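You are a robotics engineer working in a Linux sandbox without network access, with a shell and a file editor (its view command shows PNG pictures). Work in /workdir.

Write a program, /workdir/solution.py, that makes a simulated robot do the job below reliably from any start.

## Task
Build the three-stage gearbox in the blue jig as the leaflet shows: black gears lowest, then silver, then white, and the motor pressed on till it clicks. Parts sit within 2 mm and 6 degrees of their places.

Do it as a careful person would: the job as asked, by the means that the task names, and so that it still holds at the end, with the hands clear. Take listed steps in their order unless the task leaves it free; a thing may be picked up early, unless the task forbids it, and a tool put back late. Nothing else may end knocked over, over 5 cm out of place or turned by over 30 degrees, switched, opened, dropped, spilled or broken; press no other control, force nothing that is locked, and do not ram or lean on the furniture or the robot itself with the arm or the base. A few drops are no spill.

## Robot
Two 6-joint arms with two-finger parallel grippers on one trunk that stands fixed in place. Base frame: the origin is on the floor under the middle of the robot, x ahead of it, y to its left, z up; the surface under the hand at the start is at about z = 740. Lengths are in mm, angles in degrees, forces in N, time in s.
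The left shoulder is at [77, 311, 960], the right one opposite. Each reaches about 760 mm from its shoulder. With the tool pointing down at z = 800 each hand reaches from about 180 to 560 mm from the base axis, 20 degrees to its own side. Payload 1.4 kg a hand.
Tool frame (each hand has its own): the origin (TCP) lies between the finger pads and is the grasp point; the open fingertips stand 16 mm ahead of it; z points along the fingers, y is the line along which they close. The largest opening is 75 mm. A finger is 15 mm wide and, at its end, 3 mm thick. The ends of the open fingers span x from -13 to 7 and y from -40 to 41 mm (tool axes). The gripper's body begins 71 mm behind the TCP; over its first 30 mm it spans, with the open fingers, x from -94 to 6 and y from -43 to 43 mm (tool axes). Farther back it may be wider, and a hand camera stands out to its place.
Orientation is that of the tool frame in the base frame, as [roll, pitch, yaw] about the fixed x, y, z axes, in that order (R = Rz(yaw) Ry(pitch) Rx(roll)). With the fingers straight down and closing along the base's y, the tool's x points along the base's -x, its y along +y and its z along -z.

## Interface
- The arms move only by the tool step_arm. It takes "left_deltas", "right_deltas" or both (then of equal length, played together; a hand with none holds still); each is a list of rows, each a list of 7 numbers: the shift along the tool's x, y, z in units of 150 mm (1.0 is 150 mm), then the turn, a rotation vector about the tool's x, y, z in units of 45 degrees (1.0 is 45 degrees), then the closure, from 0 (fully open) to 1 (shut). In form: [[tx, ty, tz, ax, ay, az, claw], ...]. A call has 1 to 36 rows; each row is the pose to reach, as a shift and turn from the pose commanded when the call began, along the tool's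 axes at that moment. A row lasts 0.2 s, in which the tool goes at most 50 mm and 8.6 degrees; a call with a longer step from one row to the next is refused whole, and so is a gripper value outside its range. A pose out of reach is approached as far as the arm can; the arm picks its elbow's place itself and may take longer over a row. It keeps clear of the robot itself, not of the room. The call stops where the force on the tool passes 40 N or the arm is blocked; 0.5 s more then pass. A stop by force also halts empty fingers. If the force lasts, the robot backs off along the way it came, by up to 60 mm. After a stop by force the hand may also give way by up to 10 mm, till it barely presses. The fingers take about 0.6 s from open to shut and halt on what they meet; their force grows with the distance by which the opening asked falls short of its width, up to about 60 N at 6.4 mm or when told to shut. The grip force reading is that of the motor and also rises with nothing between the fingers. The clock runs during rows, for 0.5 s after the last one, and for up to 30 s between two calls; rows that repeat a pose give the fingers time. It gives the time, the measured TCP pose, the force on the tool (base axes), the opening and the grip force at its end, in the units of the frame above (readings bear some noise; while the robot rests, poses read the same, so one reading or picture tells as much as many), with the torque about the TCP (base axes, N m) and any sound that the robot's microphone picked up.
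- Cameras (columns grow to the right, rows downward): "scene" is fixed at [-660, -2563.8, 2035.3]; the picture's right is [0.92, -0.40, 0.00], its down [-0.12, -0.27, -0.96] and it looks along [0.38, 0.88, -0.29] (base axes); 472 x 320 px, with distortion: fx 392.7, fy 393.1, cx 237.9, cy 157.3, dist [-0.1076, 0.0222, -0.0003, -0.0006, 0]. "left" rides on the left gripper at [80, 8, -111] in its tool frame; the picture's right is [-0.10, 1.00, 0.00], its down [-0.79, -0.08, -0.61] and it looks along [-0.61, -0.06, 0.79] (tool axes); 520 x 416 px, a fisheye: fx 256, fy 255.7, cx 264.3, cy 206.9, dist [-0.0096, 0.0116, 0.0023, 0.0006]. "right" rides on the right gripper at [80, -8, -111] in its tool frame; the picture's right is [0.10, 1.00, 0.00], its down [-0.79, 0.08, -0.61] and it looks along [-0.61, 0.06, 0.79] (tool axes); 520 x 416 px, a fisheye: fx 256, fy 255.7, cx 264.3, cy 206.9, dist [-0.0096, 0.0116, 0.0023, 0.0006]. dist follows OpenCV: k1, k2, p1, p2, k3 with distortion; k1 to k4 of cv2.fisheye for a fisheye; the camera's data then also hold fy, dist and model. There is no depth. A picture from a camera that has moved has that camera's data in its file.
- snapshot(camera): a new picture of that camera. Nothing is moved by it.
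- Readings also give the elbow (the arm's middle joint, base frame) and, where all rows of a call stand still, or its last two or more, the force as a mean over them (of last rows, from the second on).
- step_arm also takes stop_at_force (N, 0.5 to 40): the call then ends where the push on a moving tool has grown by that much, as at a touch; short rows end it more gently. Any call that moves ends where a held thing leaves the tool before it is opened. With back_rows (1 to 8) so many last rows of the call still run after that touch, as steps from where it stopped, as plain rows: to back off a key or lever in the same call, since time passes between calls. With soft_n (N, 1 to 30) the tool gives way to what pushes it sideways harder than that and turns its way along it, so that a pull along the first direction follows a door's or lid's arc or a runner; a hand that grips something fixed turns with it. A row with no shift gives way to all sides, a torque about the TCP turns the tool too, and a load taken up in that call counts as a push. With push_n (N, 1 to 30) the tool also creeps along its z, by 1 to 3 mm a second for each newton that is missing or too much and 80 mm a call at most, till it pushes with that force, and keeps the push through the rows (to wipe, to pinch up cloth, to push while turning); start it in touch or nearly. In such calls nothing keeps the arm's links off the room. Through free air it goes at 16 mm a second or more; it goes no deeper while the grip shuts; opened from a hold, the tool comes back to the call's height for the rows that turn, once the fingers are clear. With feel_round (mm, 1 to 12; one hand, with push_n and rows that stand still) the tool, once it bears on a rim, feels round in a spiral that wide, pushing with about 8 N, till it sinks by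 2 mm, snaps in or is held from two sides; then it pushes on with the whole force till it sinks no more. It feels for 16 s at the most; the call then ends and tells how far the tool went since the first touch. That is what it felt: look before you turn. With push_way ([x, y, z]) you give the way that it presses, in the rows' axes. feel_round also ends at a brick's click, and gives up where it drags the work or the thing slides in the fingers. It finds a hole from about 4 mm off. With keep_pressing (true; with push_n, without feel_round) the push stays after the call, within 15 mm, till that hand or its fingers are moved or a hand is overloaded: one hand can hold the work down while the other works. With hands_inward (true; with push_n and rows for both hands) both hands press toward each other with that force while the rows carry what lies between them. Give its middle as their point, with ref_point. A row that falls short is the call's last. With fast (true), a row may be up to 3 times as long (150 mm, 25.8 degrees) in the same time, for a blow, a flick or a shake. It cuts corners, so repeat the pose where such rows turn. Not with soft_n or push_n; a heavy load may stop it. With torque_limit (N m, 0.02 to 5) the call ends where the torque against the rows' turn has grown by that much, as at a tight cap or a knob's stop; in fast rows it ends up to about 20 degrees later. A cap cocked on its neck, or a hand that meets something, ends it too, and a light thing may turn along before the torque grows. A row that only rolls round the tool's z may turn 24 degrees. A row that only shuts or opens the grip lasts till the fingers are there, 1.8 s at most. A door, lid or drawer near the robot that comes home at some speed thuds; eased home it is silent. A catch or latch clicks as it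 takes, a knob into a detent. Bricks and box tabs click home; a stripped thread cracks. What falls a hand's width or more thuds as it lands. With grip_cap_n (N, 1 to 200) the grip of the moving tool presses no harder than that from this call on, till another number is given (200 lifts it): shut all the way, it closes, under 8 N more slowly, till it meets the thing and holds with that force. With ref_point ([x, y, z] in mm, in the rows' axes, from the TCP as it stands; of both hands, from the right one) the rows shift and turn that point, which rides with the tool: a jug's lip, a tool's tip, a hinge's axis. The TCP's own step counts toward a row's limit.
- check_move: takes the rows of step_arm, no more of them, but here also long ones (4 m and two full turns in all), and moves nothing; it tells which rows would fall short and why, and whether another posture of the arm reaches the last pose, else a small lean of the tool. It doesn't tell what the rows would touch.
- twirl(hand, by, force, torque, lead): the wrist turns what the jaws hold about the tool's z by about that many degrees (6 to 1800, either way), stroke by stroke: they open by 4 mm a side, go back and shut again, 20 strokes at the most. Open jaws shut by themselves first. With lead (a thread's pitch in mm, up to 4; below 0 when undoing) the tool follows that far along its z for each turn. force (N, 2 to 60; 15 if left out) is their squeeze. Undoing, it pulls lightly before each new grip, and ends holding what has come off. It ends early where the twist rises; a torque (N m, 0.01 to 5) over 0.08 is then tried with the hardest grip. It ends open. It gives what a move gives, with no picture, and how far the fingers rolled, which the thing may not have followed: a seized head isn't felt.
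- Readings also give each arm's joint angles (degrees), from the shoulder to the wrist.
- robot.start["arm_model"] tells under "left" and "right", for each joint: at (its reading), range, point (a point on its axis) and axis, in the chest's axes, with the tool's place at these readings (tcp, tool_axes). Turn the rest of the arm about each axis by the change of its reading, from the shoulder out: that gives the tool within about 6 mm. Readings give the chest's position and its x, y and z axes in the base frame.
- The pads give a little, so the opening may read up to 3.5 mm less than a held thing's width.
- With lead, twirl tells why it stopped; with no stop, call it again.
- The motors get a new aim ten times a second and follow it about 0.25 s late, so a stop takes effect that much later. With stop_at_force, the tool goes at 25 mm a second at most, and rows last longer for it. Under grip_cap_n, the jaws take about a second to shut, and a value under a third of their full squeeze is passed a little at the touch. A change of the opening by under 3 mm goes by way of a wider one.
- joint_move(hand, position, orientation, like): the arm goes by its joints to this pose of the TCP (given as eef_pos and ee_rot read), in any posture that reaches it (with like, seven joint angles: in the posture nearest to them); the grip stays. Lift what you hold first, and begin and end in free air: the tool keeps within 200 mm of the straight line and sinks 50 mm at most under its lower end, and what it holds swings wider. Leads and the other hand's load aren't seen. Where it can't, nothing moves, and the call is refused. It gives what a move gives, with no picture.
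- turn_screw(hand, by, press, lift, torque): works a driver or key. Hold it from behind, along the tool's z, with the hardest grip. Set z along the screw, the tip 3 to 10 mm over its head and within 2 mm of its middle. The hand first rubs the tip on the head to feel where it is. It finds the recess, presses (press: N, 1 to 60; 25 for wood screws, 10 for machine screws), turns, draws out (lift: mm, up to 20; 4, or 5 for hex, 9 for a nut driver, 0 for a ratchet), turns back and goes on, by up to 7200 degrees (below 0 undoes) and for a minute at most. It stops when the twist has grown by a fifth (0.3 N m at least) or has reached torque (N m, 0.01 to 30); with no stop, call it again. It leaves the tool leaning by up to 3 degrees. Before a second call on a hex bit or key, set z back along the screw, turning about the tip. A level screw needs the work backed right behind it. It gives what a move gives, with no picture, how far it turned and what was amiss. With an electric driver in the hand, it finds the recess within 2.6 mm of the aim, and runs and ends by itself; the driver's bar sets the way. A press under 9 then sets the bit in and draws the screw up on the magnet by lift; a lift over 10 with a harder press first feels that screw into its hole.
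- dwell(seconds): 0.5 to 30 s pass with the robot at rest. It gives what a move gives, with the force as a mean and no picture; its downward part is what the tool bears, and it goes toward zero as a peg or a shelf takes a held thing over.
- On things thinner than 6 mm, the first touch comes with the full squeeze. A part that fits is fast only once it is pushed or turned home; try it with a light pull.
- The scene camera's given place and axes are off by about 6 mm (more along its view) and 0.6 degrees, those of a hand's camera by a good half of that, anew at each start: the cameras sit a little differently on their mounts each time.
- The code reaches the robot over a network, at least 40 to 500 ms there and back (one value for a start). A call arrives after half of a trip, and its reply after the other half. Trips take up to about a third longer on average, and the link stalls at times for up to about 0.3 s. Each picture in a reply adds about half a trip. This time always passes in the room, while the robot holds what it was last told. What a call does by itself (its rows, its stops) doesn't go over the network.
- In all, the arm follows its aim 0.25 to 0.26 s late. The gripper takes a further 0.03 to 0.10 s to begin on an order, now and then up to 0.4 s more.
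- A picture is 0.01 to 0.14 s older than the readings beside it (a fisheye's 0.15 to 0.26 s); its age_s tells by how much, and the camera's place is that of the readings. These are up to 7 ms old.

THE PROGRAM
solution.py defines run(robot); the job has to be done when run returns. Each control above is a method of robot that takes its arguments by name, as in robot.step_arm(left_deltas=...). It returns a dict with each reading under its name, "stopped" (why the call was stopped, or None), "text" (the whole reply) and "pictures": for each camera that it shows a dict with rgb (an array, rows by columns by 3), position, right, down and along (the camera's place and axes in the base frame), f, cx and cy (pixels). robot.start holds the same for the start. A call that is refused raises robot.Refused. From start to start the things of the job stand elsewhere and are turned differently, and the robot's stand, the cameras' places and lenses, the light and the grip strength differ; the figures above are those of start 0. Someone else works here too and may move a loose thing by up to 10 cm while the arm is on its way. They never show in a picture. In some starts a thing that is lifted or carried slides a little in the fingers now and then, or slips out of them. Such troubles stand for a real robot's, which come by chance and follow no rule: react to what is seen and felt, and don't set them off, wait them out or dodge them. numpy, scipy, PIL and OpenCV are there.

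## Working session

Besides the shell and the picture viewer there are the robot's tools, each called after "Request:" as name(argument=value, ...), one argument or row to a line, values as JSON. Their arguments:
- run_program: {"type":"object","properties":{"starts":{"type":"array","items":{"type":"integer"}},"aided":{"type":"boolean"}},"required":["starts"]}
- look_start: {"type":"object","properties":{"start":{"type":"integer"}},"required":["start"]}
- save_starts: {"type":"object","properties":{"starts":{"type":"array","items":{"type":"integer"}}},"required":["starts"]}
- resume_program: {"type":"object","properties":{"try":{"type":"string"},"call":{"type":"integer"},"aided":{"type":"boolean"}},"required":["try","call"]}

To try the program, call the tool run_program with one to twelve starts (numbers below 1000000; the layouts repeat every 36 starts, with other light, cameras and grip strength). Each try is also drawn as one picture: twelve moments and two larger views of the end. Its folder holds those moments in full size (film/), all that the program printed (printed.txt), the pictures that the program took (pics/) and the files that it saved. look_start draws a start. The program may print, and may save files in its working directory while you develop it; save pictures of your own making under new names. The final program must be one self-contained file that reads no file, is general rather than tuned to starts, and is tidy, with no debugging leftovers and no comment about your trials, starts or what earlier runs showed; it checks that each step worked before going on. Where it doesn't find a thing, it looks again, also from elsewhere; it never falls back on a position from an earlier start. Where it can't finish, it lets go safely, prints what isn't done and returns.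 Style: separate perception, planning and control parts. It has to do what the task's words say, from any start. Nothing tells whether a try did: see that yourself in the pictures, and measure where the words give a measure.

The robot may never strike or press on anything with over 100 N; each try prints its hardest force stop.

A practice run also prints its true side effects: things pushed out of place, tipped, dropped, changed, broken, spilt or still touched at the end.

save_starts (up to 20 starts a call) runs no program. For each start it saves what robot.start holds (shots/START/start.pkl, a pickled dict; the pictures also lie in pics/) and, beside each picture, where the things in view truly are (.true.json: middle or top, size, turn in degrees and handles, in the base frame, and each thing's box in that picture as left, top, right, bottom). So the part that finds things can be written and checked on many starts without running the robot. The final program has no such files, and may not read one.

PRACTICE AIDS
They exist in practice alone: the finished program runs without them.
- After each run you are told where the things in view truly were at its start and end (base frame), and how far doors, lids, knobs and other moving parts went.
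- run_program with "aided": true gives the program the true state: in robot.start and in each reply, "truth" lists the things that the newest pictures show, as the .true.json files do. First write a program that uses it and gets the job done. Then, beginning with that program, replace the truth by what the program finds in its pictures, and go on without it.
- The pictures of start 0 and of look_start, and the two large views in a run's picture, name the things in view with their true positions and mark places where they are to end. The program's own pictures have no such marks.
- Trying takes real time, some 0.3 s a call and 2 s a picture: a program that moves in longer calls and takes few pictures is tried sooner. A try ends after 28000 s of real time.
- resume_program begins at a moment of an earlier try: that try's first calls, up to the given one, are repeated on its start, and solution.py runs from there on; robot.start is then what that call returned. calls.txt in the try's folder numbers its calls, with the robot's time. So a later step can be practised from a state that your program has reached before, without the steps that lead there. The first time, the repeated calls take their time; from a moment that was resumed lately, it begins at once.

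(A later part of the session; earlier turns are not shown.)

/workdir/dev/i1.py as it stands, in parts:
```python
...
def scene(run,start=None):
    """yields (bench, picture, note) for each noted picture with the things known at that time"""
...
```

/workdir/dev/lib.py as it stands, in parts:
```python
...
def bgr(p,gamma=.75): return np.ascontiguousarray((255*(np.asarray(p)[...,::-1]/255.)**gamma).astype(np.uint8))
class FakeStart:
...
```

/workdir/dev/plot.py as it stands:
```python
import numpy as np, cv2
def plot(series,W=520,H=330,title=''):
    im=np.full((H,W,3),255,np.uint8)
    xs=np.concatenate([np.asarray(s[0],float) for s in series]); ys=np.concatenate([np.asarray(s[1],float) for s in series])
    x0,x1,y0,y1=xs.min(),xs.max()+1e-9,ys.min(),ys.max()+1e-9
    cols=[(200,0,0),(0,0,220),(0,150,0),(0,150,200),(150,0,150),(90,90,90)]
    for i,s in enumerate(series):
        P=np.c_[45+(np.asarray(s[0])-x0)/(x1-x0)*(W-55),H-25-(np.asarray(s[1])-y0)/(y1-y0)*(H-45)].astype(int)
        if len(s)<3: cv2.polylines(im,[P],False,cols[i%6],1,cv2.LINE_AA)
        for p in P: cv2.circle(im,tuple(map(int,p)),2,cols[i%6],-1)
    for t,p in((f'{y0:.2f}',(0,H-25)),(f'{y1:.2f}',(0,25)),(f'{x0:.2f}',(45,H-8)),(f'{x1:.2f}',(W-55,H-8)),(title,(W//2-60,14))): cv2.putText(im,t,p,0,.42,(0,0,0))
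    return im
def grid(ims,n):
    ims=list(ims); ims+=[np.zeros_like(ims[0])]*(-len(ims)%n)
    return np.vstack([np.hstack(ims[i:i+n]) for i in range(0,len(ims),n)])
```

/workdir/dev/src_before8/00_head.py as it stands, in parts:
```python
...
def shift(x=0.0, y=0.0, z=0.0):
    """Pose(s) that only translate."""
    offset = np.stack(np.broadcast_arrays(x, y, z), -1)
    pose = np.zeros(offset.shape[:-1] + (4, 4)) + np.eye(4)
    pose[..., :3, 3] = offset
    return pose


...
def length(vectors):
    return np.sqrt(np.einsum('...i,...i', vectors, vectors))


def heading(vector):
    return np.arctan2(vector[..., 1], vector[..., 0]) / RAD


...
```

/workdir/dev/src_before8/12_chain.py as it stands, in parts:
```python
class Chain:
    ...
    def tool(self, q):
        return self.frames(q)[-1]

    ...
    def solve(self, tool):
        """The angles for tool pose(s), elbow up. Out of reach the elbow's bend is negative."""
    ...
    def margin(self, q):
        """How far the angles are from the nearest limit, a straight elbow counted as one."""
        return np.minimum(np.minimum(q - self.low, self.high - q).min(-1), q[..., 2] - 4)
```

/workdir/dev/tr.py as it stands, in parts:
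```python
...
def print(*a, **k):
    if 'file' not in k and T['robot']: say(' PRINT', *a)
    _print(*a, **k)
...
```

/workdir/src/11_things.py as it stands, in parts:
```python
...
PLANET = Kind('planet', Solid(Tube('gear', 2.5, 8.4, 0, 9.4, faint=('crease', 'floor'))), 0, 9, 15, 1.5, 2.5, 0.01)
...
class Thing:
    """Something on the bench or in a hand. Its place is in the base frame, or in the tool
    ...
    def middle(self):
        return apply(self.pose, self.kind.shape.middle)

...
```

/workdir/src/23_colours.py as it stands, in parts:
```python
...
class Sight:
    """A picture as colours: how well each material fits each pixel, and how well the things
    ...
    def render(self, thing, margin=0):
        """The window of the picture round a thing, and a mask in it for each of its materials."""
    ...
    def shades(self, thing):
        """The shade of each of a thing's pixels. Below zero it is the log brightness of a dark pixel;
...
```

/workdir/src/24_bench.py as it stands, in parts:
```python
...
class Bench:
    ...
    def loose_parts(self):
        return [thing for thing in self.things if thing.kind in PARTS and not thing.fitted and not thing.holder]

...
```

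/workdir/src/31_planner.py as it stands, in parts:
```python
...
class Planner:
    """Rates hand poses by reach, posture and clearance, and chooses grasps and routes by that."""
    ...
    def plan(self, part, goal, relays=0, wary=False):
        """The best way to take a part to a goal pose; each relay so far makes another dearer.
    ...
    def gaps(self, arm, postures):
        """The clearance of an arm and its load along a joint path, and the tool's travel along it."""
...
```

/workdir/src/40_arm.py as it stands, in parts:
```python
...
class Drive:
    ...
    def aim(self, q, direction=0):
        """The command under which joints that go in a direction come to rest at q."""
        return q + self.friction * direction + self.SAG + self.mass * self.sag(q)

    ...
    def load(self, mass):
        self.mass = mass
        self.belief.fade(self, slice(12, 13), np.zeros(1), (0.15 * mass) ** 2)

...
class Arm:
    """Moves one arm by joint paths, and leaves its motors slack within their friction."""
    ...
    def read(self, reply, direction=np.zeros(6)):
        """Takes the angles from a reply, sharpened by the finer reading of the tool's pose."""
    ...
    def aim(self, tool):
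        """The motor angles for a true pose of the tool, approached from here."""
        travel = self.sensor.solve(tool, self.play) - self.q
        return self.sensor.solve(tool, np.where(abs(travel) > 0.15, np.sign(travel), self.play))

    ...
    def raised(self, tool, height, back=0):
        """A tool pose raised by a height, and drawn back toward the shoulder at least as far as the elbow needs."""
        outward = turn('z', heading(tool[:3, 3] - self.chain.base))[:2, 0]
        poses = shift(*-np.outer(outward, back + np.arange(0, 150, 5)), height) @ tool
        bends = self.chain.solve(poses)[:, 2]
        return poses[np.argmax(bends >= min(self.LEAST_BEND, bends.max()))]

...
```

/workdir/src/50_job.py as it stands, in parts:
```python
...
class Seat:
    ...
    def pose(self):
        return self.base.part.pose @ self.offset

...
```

```bash
cd /workdir/dev; grep -n "STEP" ../runs/027_start58/trace.txt | tail -2; awk '$1>=240 && $1<=252' ../runs/027_start58/trace.txt | cut -c1-180 | head -24; cat i1.py; cat lib.py; cat p3.py
```

```text
118: 214 == STEP 5 black planet 2 clock 367 cpu 22 ['white ring']
153: 243 == STEP 6 black planet 3 clock 374 cpu 23 ['white ring']
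 240     grip 23.0 -> 22.6 0N [466.61  63.37 822.  ]
 243      see has_gone_home jig 0.90/1 
 243      see has_gone_home cover 0.87/2 
 243      see has_gone_home planet 0.78/7 
 243      see has_gone_home spindle 0.66/7  [475.4  48.  752.9] yaw 1.1 tilt 0.1 TRUE ou [474.0, 50.0] z753 yaw 151 tilt 0
 243      see has_gone_home planet 0.64/1 
 243    SEAT planet 0.69/0.2 [-0.76  0.65  0.98 -0.44  0.34  0.01] [467.   62.  803.8] yaw 121.0 tilt 0.1 TRUE bl [466.0, 63.0] z804 yaw 110 tilt 0
 243 == STEP 6 black planet 3 clock 374 cpu 23 ['white ring']
 243   plan planet -0.93 [421.2 -24.4 740. ] yaw 0.0 tilt 0.0 right pitch 22 cost 3.0  
 247      see inspect planet 0.90/1  [422.1 -22.4 738.2] yaw 0.0 tilt 2.0 TRUE bl [419.0, -25.0] z740 yaw -59 tilt 0
 247   plan planet -1.02 [422.1 -22.4 738.2] yaw 0.0 tilt 2.0 left pitch 8 cost 16.3  
 248  PRINT The black planet 3 is tried again: there is no clear way for the arm.
 248  RECOVER {'regrip': False} False
 249     grip 29.0 -> 28.9 0N [194.35 608.44 983.  ]
 252   plan planet -0.91 [420.1 -26.8 740. ] yaw 0.0 tilt 0.0 left pitch 15 cost 2.7  
from lib import *
import copy
def scene(run,start=None):
    """yields (bench, picture, note) for each noted picture with the things known at that time"""
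    st,log,notes=load(run,start); st0=load_start(start) if start else st
    for n in notes:
        if not isinstance(n,dict) or 'known' not in n: continue
        def make(n=n):
            b=Bench(); a=Arm(FakeStart(st0),n['arm'],b.belief); s=a.sensor; s.values=n['values'].copy(); b.belief.reset(s,np.diag((Sensor.SPREAD*.03)**2))
            p=mkpic(log[n['call']][2]['pictures'][n['arm']],s,n['play'],n['opening']); s.q,s.play=p.q,p.play; p.truth=log[n['call']][2].get('truth'); p.call=n['call']
            b.table.widen([[200,-700],[900,-700],[900,700],[200,700]])
            for k,T,held,fitted in n['known']:
                t=b.add(Thing(KINDS[k],inverse(s.present_tool())@T if held else T,s if held else None,fitted=fitted),[.3]*6 if fitted or KINDS[k] not in PARTS else Bench.UPRIGHT)
            return b,p
        yield n,make
if __name__=='__main__':
    ims=[]
    for run in sys.argv[1:]:
        for n,make in scene(run):
            if n['tag']!='inspect' or not n['things']: continue
            b,p=make(); kind=KINDS[n['things'][0][0]]; f=Finder(b,[p]); at=n['things'][0][1][:3,3]
            found=sorted(f.find([kind]),key=lambda t:length(t.middle()-at))
            if not found: print(run,p.call,'none'); continue
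            t=found[0]; g=f.adopted[t]; s=''
            keep=t.place
            for r,pl in [(r,r.thing.place) for r in g.rivals][:0]:
                t.place=pl; b.belief.reset(t,np.diag((Bench.UPRIGHT if r.upright else Bench.TILTED)**2)); fit=b.fit(p,t); s+=' [%.0f/%.0f %.0f>%.0f d%.2f s%.2f n%d]'%(tilt_of(r.thing.place),heading(r.thing.place[:3,0]),r.gain,heading(fit.pose[:3,0]),r.density,fit.support,fit.count)
            f.sharpen(t); u=min([u for u in p.truth if KN.get(u['name']) is kind],key=lambda u:length(t.middle()-u['centre']))
            print(run,p.call,kind.name,'true yaw %.0f tilt %.0f'%(u['yaw'],u['tilt']),'-> %.0f %.0f'%(heading(t.pose[:3,0]),tilt_of(t.pose)),s)
            ims.append(draw(p,[t],3 if kind.shape.radius<20 else 1.875,50 if kind.shape.radius<20 else 80,text=f'{run} {p.call}'))
    cv2.imwrite('/workdir/view/a.png',grid(ims,5))
import os; os.environ['OMP_NUM_THREADS']=os.environ['OPENBLAS_NUM_THREADS']='1'
import sys,glob,pickle,time,json; sys.path.insert(0,'/workdir/dev')
for _f in sorted(glob.glob('/workdir/src/*.py')): exec(compile(open(_f).read(),_f,'exec'))
from plot import grid,plot
np.set_printoptions(precision=2,suppress=True,linewidth=200)
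def mkpic(data,sen,play,opening):
    p=Picture(data,sen,opening); p.q=data['q']; p.play=play; p.place(); return p
def load(run,start=None):
    st,log,notes=pickle.load(open(f'/workdir/runs/{run}/rec.pkl','rb'))
    st0=load_start(start) if start else st; arms={n:Arm(FakeStart(st0),n,Belief()) for n in('right','left')}; last=dict(left=st,right=st)
    for l in log:
        if isinstance(l[2],dict):
            for n in arms:
                if n+'_eef_pos' in l[2]: last[n]=l[2]
            for n,p in (l[2].get('pictures') or {}).items():
                p['rgb']=cv2.imdecode(p['rgb'],1)
                if n in arms: arms[n].read(last[n]); p['q']=arms[n].q
    return st,log,notes
def bgr(p,gamma=.75): return np.ascontiguousarray((255*(np.asarray(p)[...,::-1]/255.)**gamma).astype(np.uint8))
class FakeStart:
    def __init__(s,st): s.start=st
def setup(run):
    st,log,notes=load(run); B=Belief(); arms={n:Arm(FakeStart(st),n,B) for n in('right','left')}
    pics=[]
    for n in notes:
        rep=log[n[2]][2]; p=mkpic(rep['pictures'][n[1]],arms[n[1]].sensor,n[3],n[4]); p.tag=n[0]; p.name=n[1]; p.truth=rep.get('truth'); pics.append(p)
    return B,arms,pics
def draw(p,things,sc=3,half=75,gamma=.75,text='',others=None,c=None):
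    uv=np.vstack([visible_edges(p,t,[o for o in (others or things) if o is not t])[0] for t in things])
    if c is None: c=p.project(apply(things[0].pose,things[0].kind.shape.middle))
    c=np.clip(np.array(c).astype(int),half,[520-half,416-half]); x0,y0=c-half
    im=cv2.resize(bgr(p.rgb[y0:y0+2*half,x0:x0+2*half],gamma),None,fx=sc,fy=sc,interpolation=cv2.INTER_CUBIC)
    for u in ((uv-[x0,y0]+.5)*sc-.5): cv2.circle(im,(int(round(u[0])),int(round(u[1]))),1 if sc>2.5 else 0,(0,0,255),-1)
    im=np.ascontiguousarray(im[::-1,::-1]); cv2.putText(im,text,(3,16),0,.5,(0,255,255),1); return im
RUNS=['011_start0','011_start1','011_start5']+[f'012_start{s}' for s in(2,3,4,7,10,14,16,17,18,20,22)]
def ready(run):
    B,arms,pics=setup(run); vals,J=pickle.load(open('/workdir/dev/calibs.pkl','rb'))[run]
    for n,a in arms.items(): a.sensor.values[:]=vals[n]
    for p in pics: p.place()
    return B,arms,pics,J
def truths(pics):
    th={}
    for p in pics:
        for t in p.truth or []: th[(t['name'],tuple(t['centre']))]=t
    return list(th.values())
def orthoT(pics,T,x0,x1,y0,y1,res,pw=8):
    X,Y=np.meshgrid(np.arange(x0,x1,res),np.arange(y1,y0,-res)); P=apply(T,np.dstack([X,Y,0*X]).reshape(-1,3)); acc=np.zeros((len(P),3)); W=np.zeros(len(P))
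    for p in pics:
        d=length(P-p.eye); w=p.shows(P,4)*((p.eye[2]-P[:,2])/d**2*300)**pw
        im=cv2.remap(p.rgb,p.project(P).reshape(*X.shape,2).astype(np.float32),None,cv2.INTER_CUBIC).reshape(-1,3); acc+=im*w[:,None]; W+=w
    return np.clip(acc/(W[:,None]+1e-30),0,255).reshape(*X.shape,3)
KN={'gear cover':COVER,'ball bearing':BEARING,'output spindle':SPINDLE,'planet carrier':CARRIER,'geared motor':MOTOR,'gear tray':TRAY,'leaflet':LEAFLET,**{k.name+" gear":k for k in RINGS},**{c+" planet gear":PLANET for c in PLANET_SHADES}}
def truth_thing(t):
    k=KN[t['name']]; return Thing(k,shift(*t['centre'][:2],t['foot_top_z'][0])@turn('z',t['yaw']+(90 if k in(SPINDLE,CARRIER,LEAFLET) else 0)))
def rows_for(B,p,t): return B.rows((t,np.eye(6)),(p.sensor,-p.sensor.camera_jacobian(p,t.pose[:3,3])))
KINDS={**{k.name:k for k in [JIG,KIT_PLATE,TRAY,LEAFLET,*PARTS]},**{c+' planet':PLANET for c in PLANET_SHADES}}
def shots(run,start=None):
    st,log,notes=load(run,start); st0=load_start(start) if start else st; B=Belief(); arms={n:Arm(FakeStart(st0),n,B) for n in('right','left')}; out=[]
    import copy
    for n in notes:
        if not isinstance(n,dict): continue
        sen=copy.copy(arms[n['arm']].sensor); sen.values=n['values']; rep=log[n['call']][2]
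        p=mkpic(rep['pictures'][n['arm']],sen,n['play'],n['opening']); p.tag=n['tag']; p.name=n['arm']; p.truth=rep.get('truth'); p.things=[Thing(KINDS[k],T) for k,T in n['things']]; p.call=n['call']; out.append(p)
    return out
def crop(p,sc=3,half=60,marks=True,gamma=.75):
    c=p.project(p.things[-1].middle()) if p.things else p.project(apply(p.tool,[0,0,14]))
    ts=p.things if marks and p.things else [Thing(PLANET,shift(z=-1000))]
    return draw(p,ts,sc,half,gamma,f'{p.call} {p.tag}',c=c)
def load_start(run):
    st=pickle.load(open(f'/workdir/runs/{run}/rec.pkl','rb'))[0]; return st
"""planner harness on cached benches: p3.py [tilt]"""
from lib import *
cv2.setNumThreads(1)
BN=pickle.load(open('/workdir/dev/benches.pkl','rb'))
SEATZ={COVER:22,BEARING:51,SPINDLE:13,PLANET:64,RINGS[0]:56,CARRIER:64.5,RINGS[1]:74,RINGS[2]:89,MOTOR:95}
def bench(r):
    things,corners,st=BN[r]; b=Bench(); b.table.corners=corners; arms=[Arm(FakeStart(st),n,b.belief) for n in('right','left')]
    for k,T,sh in things: b.add(Thing(KINDS[k],T,shade=sh),[1]*6)
    return b,Planner(b,arms)
def goal(b,kind): return b.things[0].pose@shift(z=SEATZ[kind]+{SPINDLE:3,CARRIER:3.5,BEARING:1.5}.get(kind,0))@turn('z',-90*(kind.period==120))
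def desc(P,b,t):
    try: p=P.plan(t,goal(b,t.kind)); return '%s:%s%.0f/%.0f%s'%(t.kind.name[:2],p.arm.name[0],180-tilt_of(p.grasp),p.cost,'^' if p.stroke is not None else '' if p.relay is None else '*' if tilt_of(p.relay)<5 else '**')
    except Setback as e: return t.kind.name[:2]+':FAIL'
def go(r):
    b,P=bench(r); out=[]; t0=time.time()
    if sys.argv[1:]==['tilt']:
        for kind,tilt in((SPINDLE,69),(CARRIER,31),(COVER,62),(MOTOR,25)):
            t=next(t for t in b.things if t.kind is kind); keep=t.place; rs=np.random.RandomState(len(r)+int(r[9:]))
            for way in rs.uniform(0,360,2):
                att=turn('z',way)@turn('y',tilt); t.place=shift(*keep[:2,3],b.floor(keep[:3,3])-apply(att,kind.shape.rims)[:,2].min())@att; out.append(desc(P,b,t))
            t.place=keep
    else: out=[d for d in [desc(P,b,t) for t in b.loose_parts()] if 'FAIL' in d or int(d.strip('*^').split('/')[1])>20]
    print(r[9:],'%.0fs'%(time.time()-t0),' '.join(out),flush=True)
if __name__=='__main__':
    from multiprocessing import Pool
    with Pool(2) as P: P.map(go,RUNS,1)
```

```bash
cd /workdir/runs; python3 - <<'E'
import glob,re,collections,numpy as np
d=collections.defaultdict(list)
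for f in sorted(glob.glob('02[5-7]_start*/trace.txt')):
    for l in open(f):
        m=re.search(r'see (pick|has_gone_home) (.*?) (\d\.\d\d)/(\w+)',l)
        if m and (m[1]=='pick' or m[2]=='planet'): d[m[1],m[2]].append(float(m[3]))
        if m and m[1]=='pick' and 'BAD' in l: print(f[:12],l.strip()[:150])
for k,v in sorted(d.items()): print(k,len(v),np.percentile(v,[0,2,10,50]).round(2))
E
```

```text
025_start0/t 99      see pick bearing 0.44/3 BAD [ 492.  -423.4  740. ] yaw -0.2 tilt 0.1 TRUE ba [493.0, -419.0] z740 yaw 112 tilt 0
025_start18/ 81      see pick bearing 0.39/2 BAD [ 522.1 -515.6  739.9] yaw 0.2 tilt 0.1 TRUE ba [524.0, -521.0] z740 yaw 6 tilt 0
025_start3/t 766      see pick motor 0.41/6 BAD [ 421.3 -165.1  742.8] yaw 61.8 tilt 2.2 TRUE ge [421.0, -166.0] z747 yaw 61 tilt 0
025_start3/t 775      see pick motor 0.37/5 BAD [ 422.6 -165.   740.8] yaw 61.3 tilt 1.3 TRUE ge [421.0, -166.0] z747 yaw 61 tilt 0
025_start4/t 155      see pick spindle 0.35/6 BAD [627.   64.1 743.6] yaw -98.9 tilt 68.5 TRUE ou [569.0, 24.0] z738 yaw 151 tilt 95
025_start4/t 163      see pick spindle 0.32/2 BAD [591.1  36.  740.6] yaw 39.2 tilt 0.1 TRUE ou [562.0, 15.0] z716 yaw 66 tilt 69
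025_start4/t 202      see pick spindle 0.28/2 BAD [607.5  53.4 741.5] yaw 166.7 tilt 62.9 TRUE ou [562.0, 14.0] z716 yaw 69 tilt 70
025_start4/t 211      see pick spindle 0.33/8 BAD [590.2  36.3 741.3] yaw 37.6 tilt 0.3 TRUE ou [562.0, 14.0] z716 yaw 69 tilt 70
026_start18/ 775      see pick motor 0.40/7 BAD [583.9 269.1 765.6] yaw 35.9 tilt 40.2 TRUE ge [623.0, 246.0] z746 yaw -88 tilt 0
026_start18/ 789      see pick motor 0.44/10 BAD [619.  250.4 749.1] yaw -99.4 tilt 21.9 TRUE ge [623.0, 246.0] z746 yaw -88 tilt 0
026_start18/ 802      see pick motor 0.40/9 BAD [616.6 251.3 749.8] yaw -82.8 tilt 23.6 TRUE ge [623.0, 246.0] z746 yaw -88 tilt 0
026_start18/ 815      see pick motor 0.34/8 BAD [614.2 253.  751.3] yaw 98.2 tilt 26.1 TRUE ge [623.0, 246.0] z746 yaw -88 tilt 0
026_start18/ 937      see pick motor 0.23/15 BAD [584.8 271.5 771. ] yaw 39.4 tilt 51.7 TRUE ge [623.0, 246.0] z746 yaw -88 tilt 0
026_start18/ 950      see pick motor 0.45/19 BAD [576.5 268.8 773.3] yaw 64.3 tilt 53.5 TRUE ge [623.0, 246.0] z746 yaw -88 tilt 0
026_start18/ 962      see pick motor 0.31/5 BAD [578.2 267.6 772. ] yaw -110.4 tilt 53.1 TRUE ge [623.0, 246.0] z746 yaw -88 tilt 0
026_start18/ 975      see pick motor 0.27/14 BAD [585.8 271.6 769.9] yaw 31.3 tilt 52.4 TRUE ge [623.0, 246.0] z746 yaw -88 tilt 0
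026_start18/ 988      see pick motor 0.41/7 BAD [619.1 249.1 749.2] yaw 81.2 tilt 21.6 TRUE ge [623.0, 246.0] z746 yaw -88 tilt 0
026_start18/ 1001      see pick motor 0.37/11 BAD [616.7 251.2 749.9] yaw 96.8 tilt 23.7 TRUE ge [623.0, 246.0] z746 yaw -88 tilt 0
026_start2/t 282      see pick planet 0.16/13 BAD [568.2 -52.5 740. ] yaw -0.0 tilt 0.0 TRUE bl [568.0, -55.0] z740 yaw -127 tilt 0
027_start37/ 581      see pick motor 0.45/1 BAD [342.  205.2 748.6] yaw 106.9 tilt 0.6 TRUE ge [342.0, 212.0] z746 yaw -70 tilt 0
027_start37/ 595      see pick motor 0.78/45 BAD [369.4 194.5 778.7] yaw 52.5 tilt 102.8 TRUE ge [401.0, 180.0] z716 yaw -126 tilt 103
027_start37/ 638      see pick motor 0.26/10 BAD [378.9 206.5 778.3] yaw 46.0 tilt 97.6 TRUE ge [402.0, 181.0] z717 yaw -126 tilt 103
027_start53/ 80      see pick cover 0.42/7 BAD [612.6 273.1 742.1] yaw 61.8 tilt 25.7 TRUE ge [605.0, 273.0] z720 yaw 108 tilt 62
027_start53/ 115      see pick cover 0.29/15 BAD [ 360.4 -322.   752.3] yaw 108.8 tilt 66.1 TRUE ge [377.0, -311.0] z722 yaw 107 tilt 62
027_start54/ 120      see pick bearing 0.40/3 BAD [ 520.7 -515.9  740. ] yaw -0.3 tilt 0.1 TRUE ba [524.0, -521.0] z740 yaw 6 tilt 0
027_start54/ 710      see pick motor 0.34/10 BAD [619.6 252.3 751.1] yaw 2.2 tilt 23.6 TRUE ge [623.0, 246.0] z746 yaw -88 tilt 0
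027_start54/ 825      see pick motor 0.33/10 BAD [617.9 254.  751.4] yaw 0.1 tilt 24.8 TRUE ge [623.0, 246.0] z746 yaw -88 tilt 0
027_start54/ 1098      see pick motor 0.29/13 BAD [617.9 254.  751.2] yaw 20.1 tilt 25.4 TRUE ge [623.0, 246.0] z746 yaw -88 tilt 0
('has_gone_home', 'planet') 121 [0.23 0.31 0.61 0.78]
('pick', 'bearing') 30 [0.39 0.4  0.47 0.82]
('pick', 'black ring') 13 [0.59 0.6  0.65 0.76]
('pick', 'carrier') 28 [0.63 0.66 0.7  0.75]
('pick', 'cover') 98 [0.29 0.53 0.61 0.73]
('pick', 'motor') 31 [0.23 0.25 0.29 0.45]
('pick', 'planet') 161 [0.16 0.53 0.59 0.74]
('pick', 'silver ring') 21 [0.7  0.7  0.79 0.83]
('pick', 'spindle') 30 [0.28 0.3  0.35 0.74]
('pick', 'white ring') 11 [0.84 0.84 0.85 0.91]
```

```bash
cd /workdir/dev; cp -r ../src src_before9; awk '$1>=252 && $1<=275' ../runs/027_start58/trace.txt | cut -c1-150 | head -12; cat > r1.py <<'E'
from i1 import *
run='027_start58'; st,log,notes=load(run)
n,make=[(n,m) for n,m in scene(run) if n['call']==246][0]
b,p=make()
for t in b.things: print(t.kind.name,t.pose[:3,3].round(),'%.0f'%heading(t.pose[:3,0]),end='; ')
arms=[Arm(FakeStart(st),k,b.belief) for k in('right','left')]
for a in arms:
    a.read(log[247][2]); a.sensor.values[:]=[m for m in notes if isinstance(m,dict) and m['arm']==a.name and m['call']<247][-1]['values']; print(a.name,a.q,a.tool()[:3,3])
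P=Planner(b,arms); part=min(b.loose_parts(),key=lambda t:length(t.middle()[:2]-(421,-24)))
pl=P.plan(part,shift(467,34,806)); print(pl.arm.name,pl.cost)
a=arms[1]; above=shift(z=42)@part.pose@pl.grasp; goal=a.aim(above); print(goal,above[:3,3])
ends=a.chain.tool(np.array([a.q,goal]))
for lift,back in ((0, 0), (30, 0), (60, 0), (100, 0), (60, 60), (140, 30), (120, 110), (200, 60)):
    w=[a.chain.solve(a.raised(end, ends[:, 2, 3].max() + lift - end[2, 3], back)) for end in ends]
    g,tr=P.gaps(a,[a.q]+[q for q in w if a.chain.margin(q)>6]+[goal]); print(lift,back,[round(float(a.chain.margin(q))) for q in w],np.round(w[1]),g.round()[::3])
E
python3 r1.py; cat ../src/12_chain.py
```

```text
 252   plan planet -0.91 [420.1 -26.8 740. ] yaw 0.0 tilt 0.0 left pitch 15 cost 2.7  
 253  PRINT The black planet 3 is tried again: there is no clear way for the arm.
 253  RECOVER {'regrip': False} False
 254     grip 29.0 -> 28.9 0N [194.29 608.88 983.09]
 257   plan planet -0.87 [419.3 -27.2 740. ] yaw 0.0 tilt 0.0 left pitch 15 cost 2.8  
 258  PRINT The black planet 3 is tried again: there is no clear way for the arm.
 258  RECOVER {'regrip': False} False
 259     grip 29.0 -> 28.9 0N [194.29 608.73 983.09]
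 262   plan planet -0.89 [419.7 -26.6 740. ] yaw 0.0 tilt 0.0 left pitch 15 cost 2.7  
 263  PRINT The black planet 3 is tried again: there is no clear way for the arm.
 263  RECOVER {'regrip': False} False
 264     grip 29.0 -> 28.9 0N [194.33 608.71 983.01]
jig [476.  49. 740.] 90; kit plate [477. 306. 740.] 90; tray [ 534. -167.  740.] 90; leaflet [776. 135. 740.] 0; motor [323. 209. 740.] 0; carrier [368. 326. 740.] 0; carrier [599.  51. 740.] 0; silver ring [ 385. -350.  740.] 60; black ring [ 386. -100.  740.] 90; planet [385. -22. 740.] 0; planet [421. -24. 740.] 0; planet [548. -18. 740.] 0; planet [ 312. -229.  740.] 0; planet [ 356. -207.  740.] 0; planet [ 614. -308.  740.] 0; planet [ 414. -222.  740.] 0; cover [476.  49. 762.] 90; bearing [476.  49. 791.] 90; spindle [475.  48. 753.] 1; planet [491.  48. 804.] 1; planet [467.  62. 804.] 121; right [-64.72  22.36  63.43  93.77   0.11   0.1 ] [ 208.55 -583.39  979.4 ]
left [64.85 22.49 63.5  93.94 -0.41 -0.32] [194.05 608.67 983.5 ]
right 2.9537900884658983
[-44.28  56.45  47.29  75.58 -22.21 -84.62] [418.55 -26.6  800.4 ]
0 0 [8, -6] [-45.  45.  28. 107. -22. -85.] [30. 30. 30. 30. 30. 30. 30. 30. 30. 30. 30. 30. 30. 30. 30. 30. 30. 13.  1. 17. 30.]
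30 0 [1, -10] [-45.  41.  27. 112. -22. -85.] [30. 30. 30. 30. 30. 30. 30. 30. 30. 30. 30. 30. 30. 30. 30. 30. 26. -3.  6. 30.]
60 0 [-8, -15] [-45.  38.  24. 117. -22. -85.] [30. 30. 30. 30. 30. 30. 30. 30. 30. 30. 30. 30. 30. 30. 30. 30. 26. -3.  6. 30.]
100 0 [-20, -21] [-45.  31.  26. 123. -22. -86.] [30. 30. 30. 30. 30. 30. 30. 30. 30. 30. 30. 30. 30. 30. 30. 30. 26. -3.  6. 30.]
60 60 [-2, -15] [-45.  38.  24. 117. -22. -85.] [30. 30. 30. 30. 30. 30. 30. 30. 30. 30. 30. 30. 30. 30. 30. 30. 26. -3.  6. 30.]
140 30 [-28, -28] [-46.  23.  27. 130. -22. -86.] [30. 30. 30. 30. 30. 30. 30. 30. 30. 30. 30. 30. 30. 30. 30. 30. 26. -3.  6. 30.]
120 110 [-16, -25] [-45.  28.  24. 127. -22. -86.] [30. 30. 30. 30. 30. 30. 30. 30. 30. 30. 30. 30. 30. 30. 30. 30. 26. -3.  6. 30.]
200 60 [-42, -49] [-46.  29. -30. 151. -22. -87.] [30. 30. 30. 30. 30. 30. 30. 30. 30. 30. 30. 30. 30. 30. 30. 30. 26. -3.  6. 30.]


class Chain:
    """One arm's kinematics, from the robot's own description of it.

    The six angles are the swing, the upper arm's lean from the vertical, the bend of the elbow,
    the wrist's pitch and yaw, and the tool's roll; they mean the same for both arms.
    """
    JOINTS = [0, 1, 3, 4, 5, 6]
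    AXES = 'zyyyxz'

    def __init__(self, model, chest):
        points = np.array(model['point'])[self.JOINTS] + chest
        axes = np.array(model['axis'])[self.JOINTS]
        tool = shift(*(model['tcp'] + chest))
        tool[:3, :3] = np.array(model['tool_axes']).T
        wrist = points[5] + tool[:3, 2] * ((points[4] - points[5]) @ tool[:3, 2])
        self.base = np.r_[points[0, :2], points[1, 2]]
        self.shoulder = length(points[1] - self.base)
        self.upper, self.fore = length(points[2:4] - points[1:3])
        self.link = length(np.cross(wrist - points[3], axes[3]))
        self.offset = tool[:3, :3].T @ (tool[:3, 3] - wrist)
        self.links = [shift(*self.base), shift(x=self.shoulder), shift(z=self.upper),
                      shift(z=self.fore), shift(z=self.link), np.eye(4)]
        angles = self.solve(tool)
        self.sign = np.sign((self.axes(angles)[0] * axes).sum(1))
        self.zero = np.array(model['at'])[self.JOINTS] - self.sign * angles
        ends = self.sign * (np.array(model['range'])[self.JOINTS].T - self.zero)
        self.low, self.high = ends.min(0), ends.max(0)

    def angles(self, reading):
        return self.sign * (np.array(reading)[self.JOINTS] - self.zero)

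    def frames(self, q):
        """The poses of the six links and of the tool, for one or many sets of angles."""
        out = [np.eye(4)]
        for j, (link, axis) in enumerate(zip(self.links, self.AXES)):
            out.append(out[-1] @ link @ turn(axis, np.asarray(q)[..., j]))
        return out[1:] + [out[-1] @ shift(*self.offset)]

    def tool(self, q):
        return self.frames(q)[-1]

    def axes(self, q):
        """The direction of each joint's axis, and a point on it."""
        frames = self.frames(q)[:6]
        return (np.array([f[:3, 'xyz'.index(a)] for f, a in zip(frames, self.AXES)]),
                np.array([f[:3, 3] for f in frames]))

    def jacobian(self, q, point):
        """The twist about a point for one degree of each joint."""
        axes, origins = self.axes(q)
        return np.vstack([np.cross(axes, point - origins).T * RAD, axes.T])

    def solve(self, tool):
        """The angles for tool pose(s), elbow up. Out of reach the elbow's bend is negative."""
        wrist = tool[..., :3, 3] - tool[..., :3, :3] @ self.offset - self.base
        swing = heading(wrist)
        local = turn('z', -swing)[..., :3, :3] @ tool[..., :3, :3]
        pitch = np.arctan2(local[..., 0, 2], local[..., 2, 2]) % (2 * np.pi)
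        out = length(wrist[..., :2]) - self.shoulder - self.link * np.sin(pitch)
        up = wrist[..., 2] - self.link * np.cos(pitch)
        cosine = (out ** 2 + up ** 2 - self.upper ** 2 - self.fore ** 2) / (2 * self.upper * self.fore)
        bend = np.arccos(np.clip(cosine, -1, 1))
        lean = np.arctan2(out, up) - np.arctan2(self.fore * np.sin(bend), self.upper + self.fore * np.cos(bend))
        yaw = -np.arcsin(np.clip(local[..., 1, 2], -1, 1))
        roll = np.arctan2(local[..., 1, 0], local[..., 1, 1])
        bend_or_lack = bend - np.sqrt(2 * np.maximum(cosine - 1, 0))
        return np.stack([swing * RAD, lean, bend_or_lack, pitch - lean - bend, yaw, roll], -1) / RAD

    def margin(self, q):
        """How far the angles are from the nearest limit, a straight elbow counted as one."""
        return np.minimum(np.minimum(q - self.low, self.high - q).min(-1), q[..., 2] - 4)
```

```bash
cd /workdir/dev; cat ../src/23_colours.py; cat shp.py | head -30
```

```text
# Each material's log brightness, greenness and blueness, and their spreads, balanced on the mat.
COLOURS = {
    'mat': ((-.25, .58, -.23), (.3, .1, .05)),
    'blue': ((.15, .36, .57), (.4, .07, .1)),
    'grey': ((.3, .04, .07), (.25, .06, .05)),
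    'cream': ((.87, -.03, -.08), (.13, .04, .03)),
    'paper': ((.75, 0, -.04), (.3, .05, .04)),
    'white': ((.72, 0, -.06), (.3, .06, .04)),
    'silver': ((.22, .04, .01), (.3, .07, .04)),
    'steel': ((-.03, .03, .01), (.36, .07, .04)),
    'glare': ((.8, 0, 0), (.6, .08, .055)),
    'mirror': ((-.3, .25, -.1), (.5, .22, .1)),
    'dark': ((-.7, .04, .01), (.3, .07, .05)),
    'black': ((-1.25, .13, .01), (.4, .13, .08)),
    'black on blue': ((-1.2, .22, .3), (.35, .1, .15)),
    'olive': ((-.52, .06, -.1), (.38, .08, .08)),
    'red': ((-.1, -.45, -.02), (.3, .3, .05)),
}
LOOKS = {'gear': ('black', 'black on blue', 'dark', 'grey', 'silver', 'white'), 'steel': ('steel', 'glare'), 'silver': ('silver', 'glare')}
MAT_COLOUR = (.47, 1, .79)
FLOORS = ('mat', 'cream', 'blue', 'grey')
PLANET_SHADES = {'black': (-9, -0.2), 'silver': (-0.2, 0.8), 'white': (0.5, 9)}


class Sight:
    """A picture as colours: how well each material fits each pixel, and how well the things
    that are already known explain it."""
    FARTHEST, MOST_GAIN = 520, 3.0

    def __init__(self, picture):
        picture.place()
        self.picture, self.size = picture, picture.rgb.shape[:2]
        pixels = np.mgrid[:self.size[1], :self.size[0]].T.astype(np.float32)
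        self.rays = np.float16(picture.rays(pixels))
        self.ground = picture.at_height(pixels[1::3, 1::3], TABLE)
        away = length(self.ground - picture.eye)
        seen = picture.shows(self.ground.reshape(-1, 3), 3).reshape(away.shape)
        red, green, blue = cv2.split(np.float32(picture.rgb[1::3, 1::3]))
        self.mat = seen & (away < min(650, 2.5 * (picture.eye[2] - TABLE))) & (green > 1.4 * red) & (green > 1.1 * blue)
        if self.mat.sum() > 300:
            picture.sensor.mat_colour = np.median(picture.rgb[1::3, 1::3][self.mat], 0)
        red, green, blue = cv2.split(picture.rgb * np.float32(MAT_COLOUR / picture.sensor.mat_colour))
        level = (red + green + blue) / 3
        colours = np.log(level + .08), (green - red) / (level + .12), (blue - green) / (level + .12)
        fits = {material: self.fit(colours, material) for material in COLOURS}
        fits.update({material: np.max([fits[look] for look in looks], 0) for material, looks in LOOKS.items()})
        self.explained = np.maximum(fits['mat'], np.max(list(fits.values()), 0) - self.MOST_GAIN)
        self.fits = {material: np.float16(fit) for material, fit in fits.items()}
        self.levels, self.blueness = np.float16(colours[0]), np.float16(colours[2])
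        self.open = self.enlarged(seen & (away < self.FARTHEST), self.size)

    @staticmethod
    def enlarged(mask, size):
        return cv2.resize(np.uint8(mask), size[::-1], interpolation=cv2.INTER_NEAREST) > 0

    @staticmethod
    def fit(colours, material):
        """The log likelihood of each pixel's colour, with heavy tails."""
        usual, spread = np.float32(COLOURS[material])
        distance = sum(((colour - mean) / sigma) ** 2 for colour, mean, sigma in zip(colours, usual, spread))
        return -3.5 * np.log1p(distance / 4) - np.log(spread).sum()

    def mat_points(self):
        """Points on the table where large stretches of mat are seen."""
        solid = cv2.erode(np.uint8(self.mat), np.ones((2, 2)))
        _, labels, stats, _ = cv2.connectedComponentsWithStats(solid)
        return self.ground[self.mat & (solid > 0) & (stats[labels, cv2.CC_STAT_AREA] > 300)][:, :2]

    def keep_within(self, table):
        """Leaves out what lies beyond the table."""
        self.open &= self.enlarged(table.margin(self.ground) > 3, self.size)

    def render(self, thing, margin=0):
        """The window of the picture round a thing, and a mask in it for each of its materials."""
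        shape = thing.kind.shape
        pixels = self.picture.project(apply(thing.pose, shape.rims))
        low, high = (np.clip(end, 0, self.size[::-1]).astype(int) for end in (pixels.min(0) - margin, pixels.max(0) + margin + 2))
        window = slice(low[1], high[1]), slice(low[0], high[0])
        step = int(np.sqrt(np.prod(high - low) / 6000)) + 1
        rays = np.float32(self.rays[window][step // 2::step, step // 2::step])
        if not rays.size:
            return window, {}
        distance, piece = self.picture.cast(thing, rays.reshape(-1, 3))
        materials = np.array([p.material for p in shape.pieces])
        masks = {m: (np.isfinite(distance) & (materials == m)[piece]).reshape(rays.shape[:2]) for m in set(materials)}
        return window, {m: np.float32(self.enlarged(mask, (high - low)[::-1])) for m, mask in masks.items()}

    def explain(self, thing):
        """Takes a thing as known."""
        window, masks = self.render(thing, 4)
        for material, mask in masks.items():
            near = cv2.dilate(mask, np.ones((7, 7))) > 0
            if thing.kind in PARTS or thing.kind is LEAFLET:
                self.open[window] &= ~near
            self.explained[window][near] = np.maximum(self.explained[window], self.fits[material][window])[near]

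    def gain(self, material, window=np.s_[:, :]):
        """How much better a material fits each pixel than what is known."""
        return np.maximum(self.fits[material][window] - self.explained[window], -self.MOST_GAIN) * self.open[window]

    def match(self, thing, slack):
        """The best gain of a thing's shape within slack pixels of where it is, the number of
        pixels that it covers, and the pixel of its middle there. Its blurred border counts little."""
        middle = self.picture.project(thing.middle())
        if length(thing.middle() - self.picture.eye) > self.FARTHEST + 50:
            return 0.0, 0.0, middle
        window, masks = self.render(thing)
        if not masks or not self.open[window].any():
            return 0.0, 0.0, middle
        core = cv2.blur(sum(masks.values()), (3, 3), borderType=cv2.BORDER_CONSTANT) ** 4
        masks = {material: mask * core for material, mask in masks.items()}
        wider = tuple(slice(max(w.start - slack, 0), min(w.stop + slack, n)) for w, n in zip(window, self.size))
        scores = sum(cv2.matchTemplate(self.gain(m, wider), mask, cv2.TM_CCORR) for m, mask in masks.items())
        row, column = np.unravel_index(scores.argmax(), scores.shape)
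        moved = (wider[1].start + column - window[1].start, wider[0].start + row - window[0].start)
        return scores.max(), (sum(masks.values()) * self.open[window]).sum(), middle + moved

    def shades(self, thing):
        """The shade of each of a thing's pixels. Below zero it is the log brightness of a dark pixel;
        above, it grows as a pixel is yellower, and brighter than the floor, which lies in the same light."""
        window, masks = self.render(thing, int(12 / self.picture.pixel_size(thing.middle())))
        inside = sum(masks.values(), np.zeros_like(self.open[window])) > 0
        floor = np.array([self.fits[material][window] for material in FLOORS])
        around = ~inside & (floor.max(0) > 2)
        usual = np.array([COLOURS[material][0][0] for material in FLOORS])[floor.argmax(0)]
        light = np.median((self.levels[window] - usual)[around]) if around.any() else 0
        levels = self.levels[window]
        whiteness = levels - np.clip(light, -0.7, 0.2) - 4 * np.clip(self.blueness[window], -0.1, 0.04)
        return np.where(levels < -0.25, levels, np.maximum(whiteness, 0))[inside & self.open[window]]

    def blobs(self, materials):
        """The unexplained patches of some materials: their middles, areas and spans, in pixels."""
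        better = np.max([self.gain(material) for material in materials], 0) > 1
        solid = cv2.morphologyEx(np.uint8(better), cv2.MORPH_OPEN, np.ones((3, 3)))
        _, _, stats, middles = cv2.connectedComponentsWithStats(cv2.dilate(solid, np.ones((3, 3))))
        return zip(middles[1:], stats[1:, cv2.CC_STAT_AREA], stats[1:, 2:4].max(1))
from lib import *
import collections
def labelled(p,thing,others):
    """edge points with shape-parameter derivatives"""
    sh=thing.kind.shape; eye=apply(inverse(thing.pose),p.eye); step=max(1.8*p.pixel_size(thing.pose[:3,3]),sh.radius/40); out=[]
    for i,pc in enumerate(sh.pieces):
        nm='%s%g'%(pc.material[:2],getattr(pc,'outer',0))+('@%g'%pc.top)
        for pts,tan,pr in pc.outline(eye,step):
            if not len(pts): continue
            seen=(sh.distance(pr)>-.1)&(sh.cast(eye,pts-eye,.12)[0]>1); W=apply(thing.pose,pts); seen&=p.shows(W)
            for o in others: seen&=p.cast(o,W-p.eye,.3)[0]>1
            flat=abs(tan[0,2])<.5; top=abs(pts[0,2]-pc.top)<1e-6; rad=(pts-(pc.x,pc.y,0))*(1,1,0); d={}
            if isinstance(pc,Tube):
                inner=pc.inner and abs(length(rad[0])-pc.inner)<1e-6; e=nm+(' in' if inner else ' out')+('' if not flat else ' top' if top else ' foot')
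                d[e+' r']=rad/length(rad)[:,None]
                if flat: d[e+' z']=np.tile((0,0,1.),(len(pts),1))
                if pc.x or pc.y: d[nm[:4]+' off']=np.tile(np.r_[pc.x,pc.y,0]/np.hypot(pc.x,pc.y),(len(pts),1))
            else:
                ax=int(abs(tan[0,0])>.5); d[nm+' half%d'%ax]=np.eye(3)[ax]*np.sign(rad[:,ax:ax+1]); d[nm+' z']=np.tile((0,0,1.),(len(pts),1))
            if seen.any(): out.append((W[seen],tan[seen]@thing.pose[:3,:3].T,{k:v[seen]@thing.pose[:3,:3].T for k,v in d.items()}))
    return out
class Acc:
    def __init__(s): s.names={}; s.H=np.zeros((80,80)); s.g=np.zeros(80); s.n=0; s.scale=[]
    def add(s,p,thing,fitted,others,prior):
        """thing: expected pose; fitted: pose of the free fit"""
        t=Thing(thing.kind,fitted); rows=[];R=[];Wt=[]
        for W,tan,d in labelled(p,t,others):
            uv=p.project(W); sl=p.project(W[:,None]+.1*np.eye(3))-uv[:,None]; al=np.einsum('ni,nij->nj',tan,sl); n=al[:,::-1]*(1,-1)/(length(al)[:,None]+1e-9); m=np.einsum('nij,nj->ni',sl,n)*10
            off,st=nearest_edges(p,uv,n,1.2); J=np.zeros((len(W),86)); J[:,:3]=m; J[:,3:6]=np.cross(W-fitted[:3,3],m)*RAD
            for k,v in d.items(): J[:,6+s.names.setdefault(k,len(s.names))]=(m*v).sum(1)
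```

```bash
cd /workdir/dev; cat > r2.py <<'E'
from i1 import *
cv2.setNumThreads(1)
def go(run):
    out=[]
    try: S=list(scene(run))
    except Exception as e: return out
    for n,make in S:
        if n['tag'] not in('inspect','pick') or not n['things'] or n['things'][-1][0]!='planet' or n['fits'][-1][0]<.5: continue
        b,p=make(); t=Thing(PLANET,n['things'][-1][1])
        us=[u for u in p.truth or [] if 'planet gear' in u['name']]
        if not us: continue
        u=min(us,key=lambda u:length(t.middle()-u['centre']))
        if length(t.middle()-u['centre'])>9 or u['name'][0]=='b': continue
        s=Sight(p); sh=np.percentile(s.shades(t),60)
        window,masks=s.render(t,12); inside=sum(masks.values())>0
        out.append(dict(run=run,tag=n['tag'],arm=n['arm'],name=u['name'][0],shade=sh,rgb=p.rgb[window],inside=inside,mat=p.sensor.mat_colour,z=u['foot_top_z'][0],call=n['call']))
    return out
if __name__=='__main__':
    from multiprocessing import Pool
    runs=[os.path.basename(r) for r in sorted(glob.glob('/workdir/runs/02[5-7]_start*'))]
    with Pool(2) as P: R=sum(P.map(go,runs,1),[])
    pickle.dump(R,open('r2.pkl','wb')); print(len(R))
    ims=[]
    for name in 'sw':
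        L=sorted([r for r in R if r['name']==name and r['tag']=='inspect'],key=lambda r:r['shade']); print(name,np.round([r['shade'] for r in L],2))
        for r in (L[-16:] if name=='s' else L[:16]):
            im=cv2.resize(bgr(r['rgb'],1),(160,160),interpolation=cv2.INTER_CUBIC); cv2.putText(im,'%s %.2f'%(name,r['shade']),(3,16),0,.5,(0,255,255),1); ims.append(im)
    cv2.imwrite('/workdir/view/a.png',grid(ims,8))
E
time python3 r2.py
```

```text
215
s [0.07 0.08 0.09 0.1  0.12 0.14 0.15 0.16 0.16 0.17 0.18 0.18 0.18 0.19 0.2  0.2  0.21 0.21 0.21 0.22 0.22 0.24 0.25 0.26 0.26 0.27 0.27 0.28 0.28 0.29 0.29 0.29 0.29 0.3  0.3  0.3  0.31 0.31 0.31
 0.31 0.31 0.32 0.33 0.33 0.33 0.33 0.33 0.33 0.34 0.35 0.36 0.36 0.36 0.36 0.36 0.37 0.37 0.37 0.37 0.37 0.37 0.37 0.37 0.38 0.41 0.41 0.43 0.46 0.5  0.51 0.51 0.57 0.59 0.78]
w [0.65 0.71 0.75 0.78 0.8  0.8  0.8  0.83 0.83 0.83 0.84 0.85 0.87 0.87 0.91 0.95 0.96 0.97 0.98 0.99 0.99 0.99 1.   1.03 1.04 1.05 1.06 1.07 1.07 1.08 1.08 1.09 1.09 1.09 1.1  1.1  1.11 1.16 1.17
 1.17 1.17 1.18 1.18 1.19 1.2  1.21 1.21 1.21 1.23 1.27 1.27 1.27 1.38 1.38]
real	0m29.738s
user	0m52.544s
sys	0m2.062s
```

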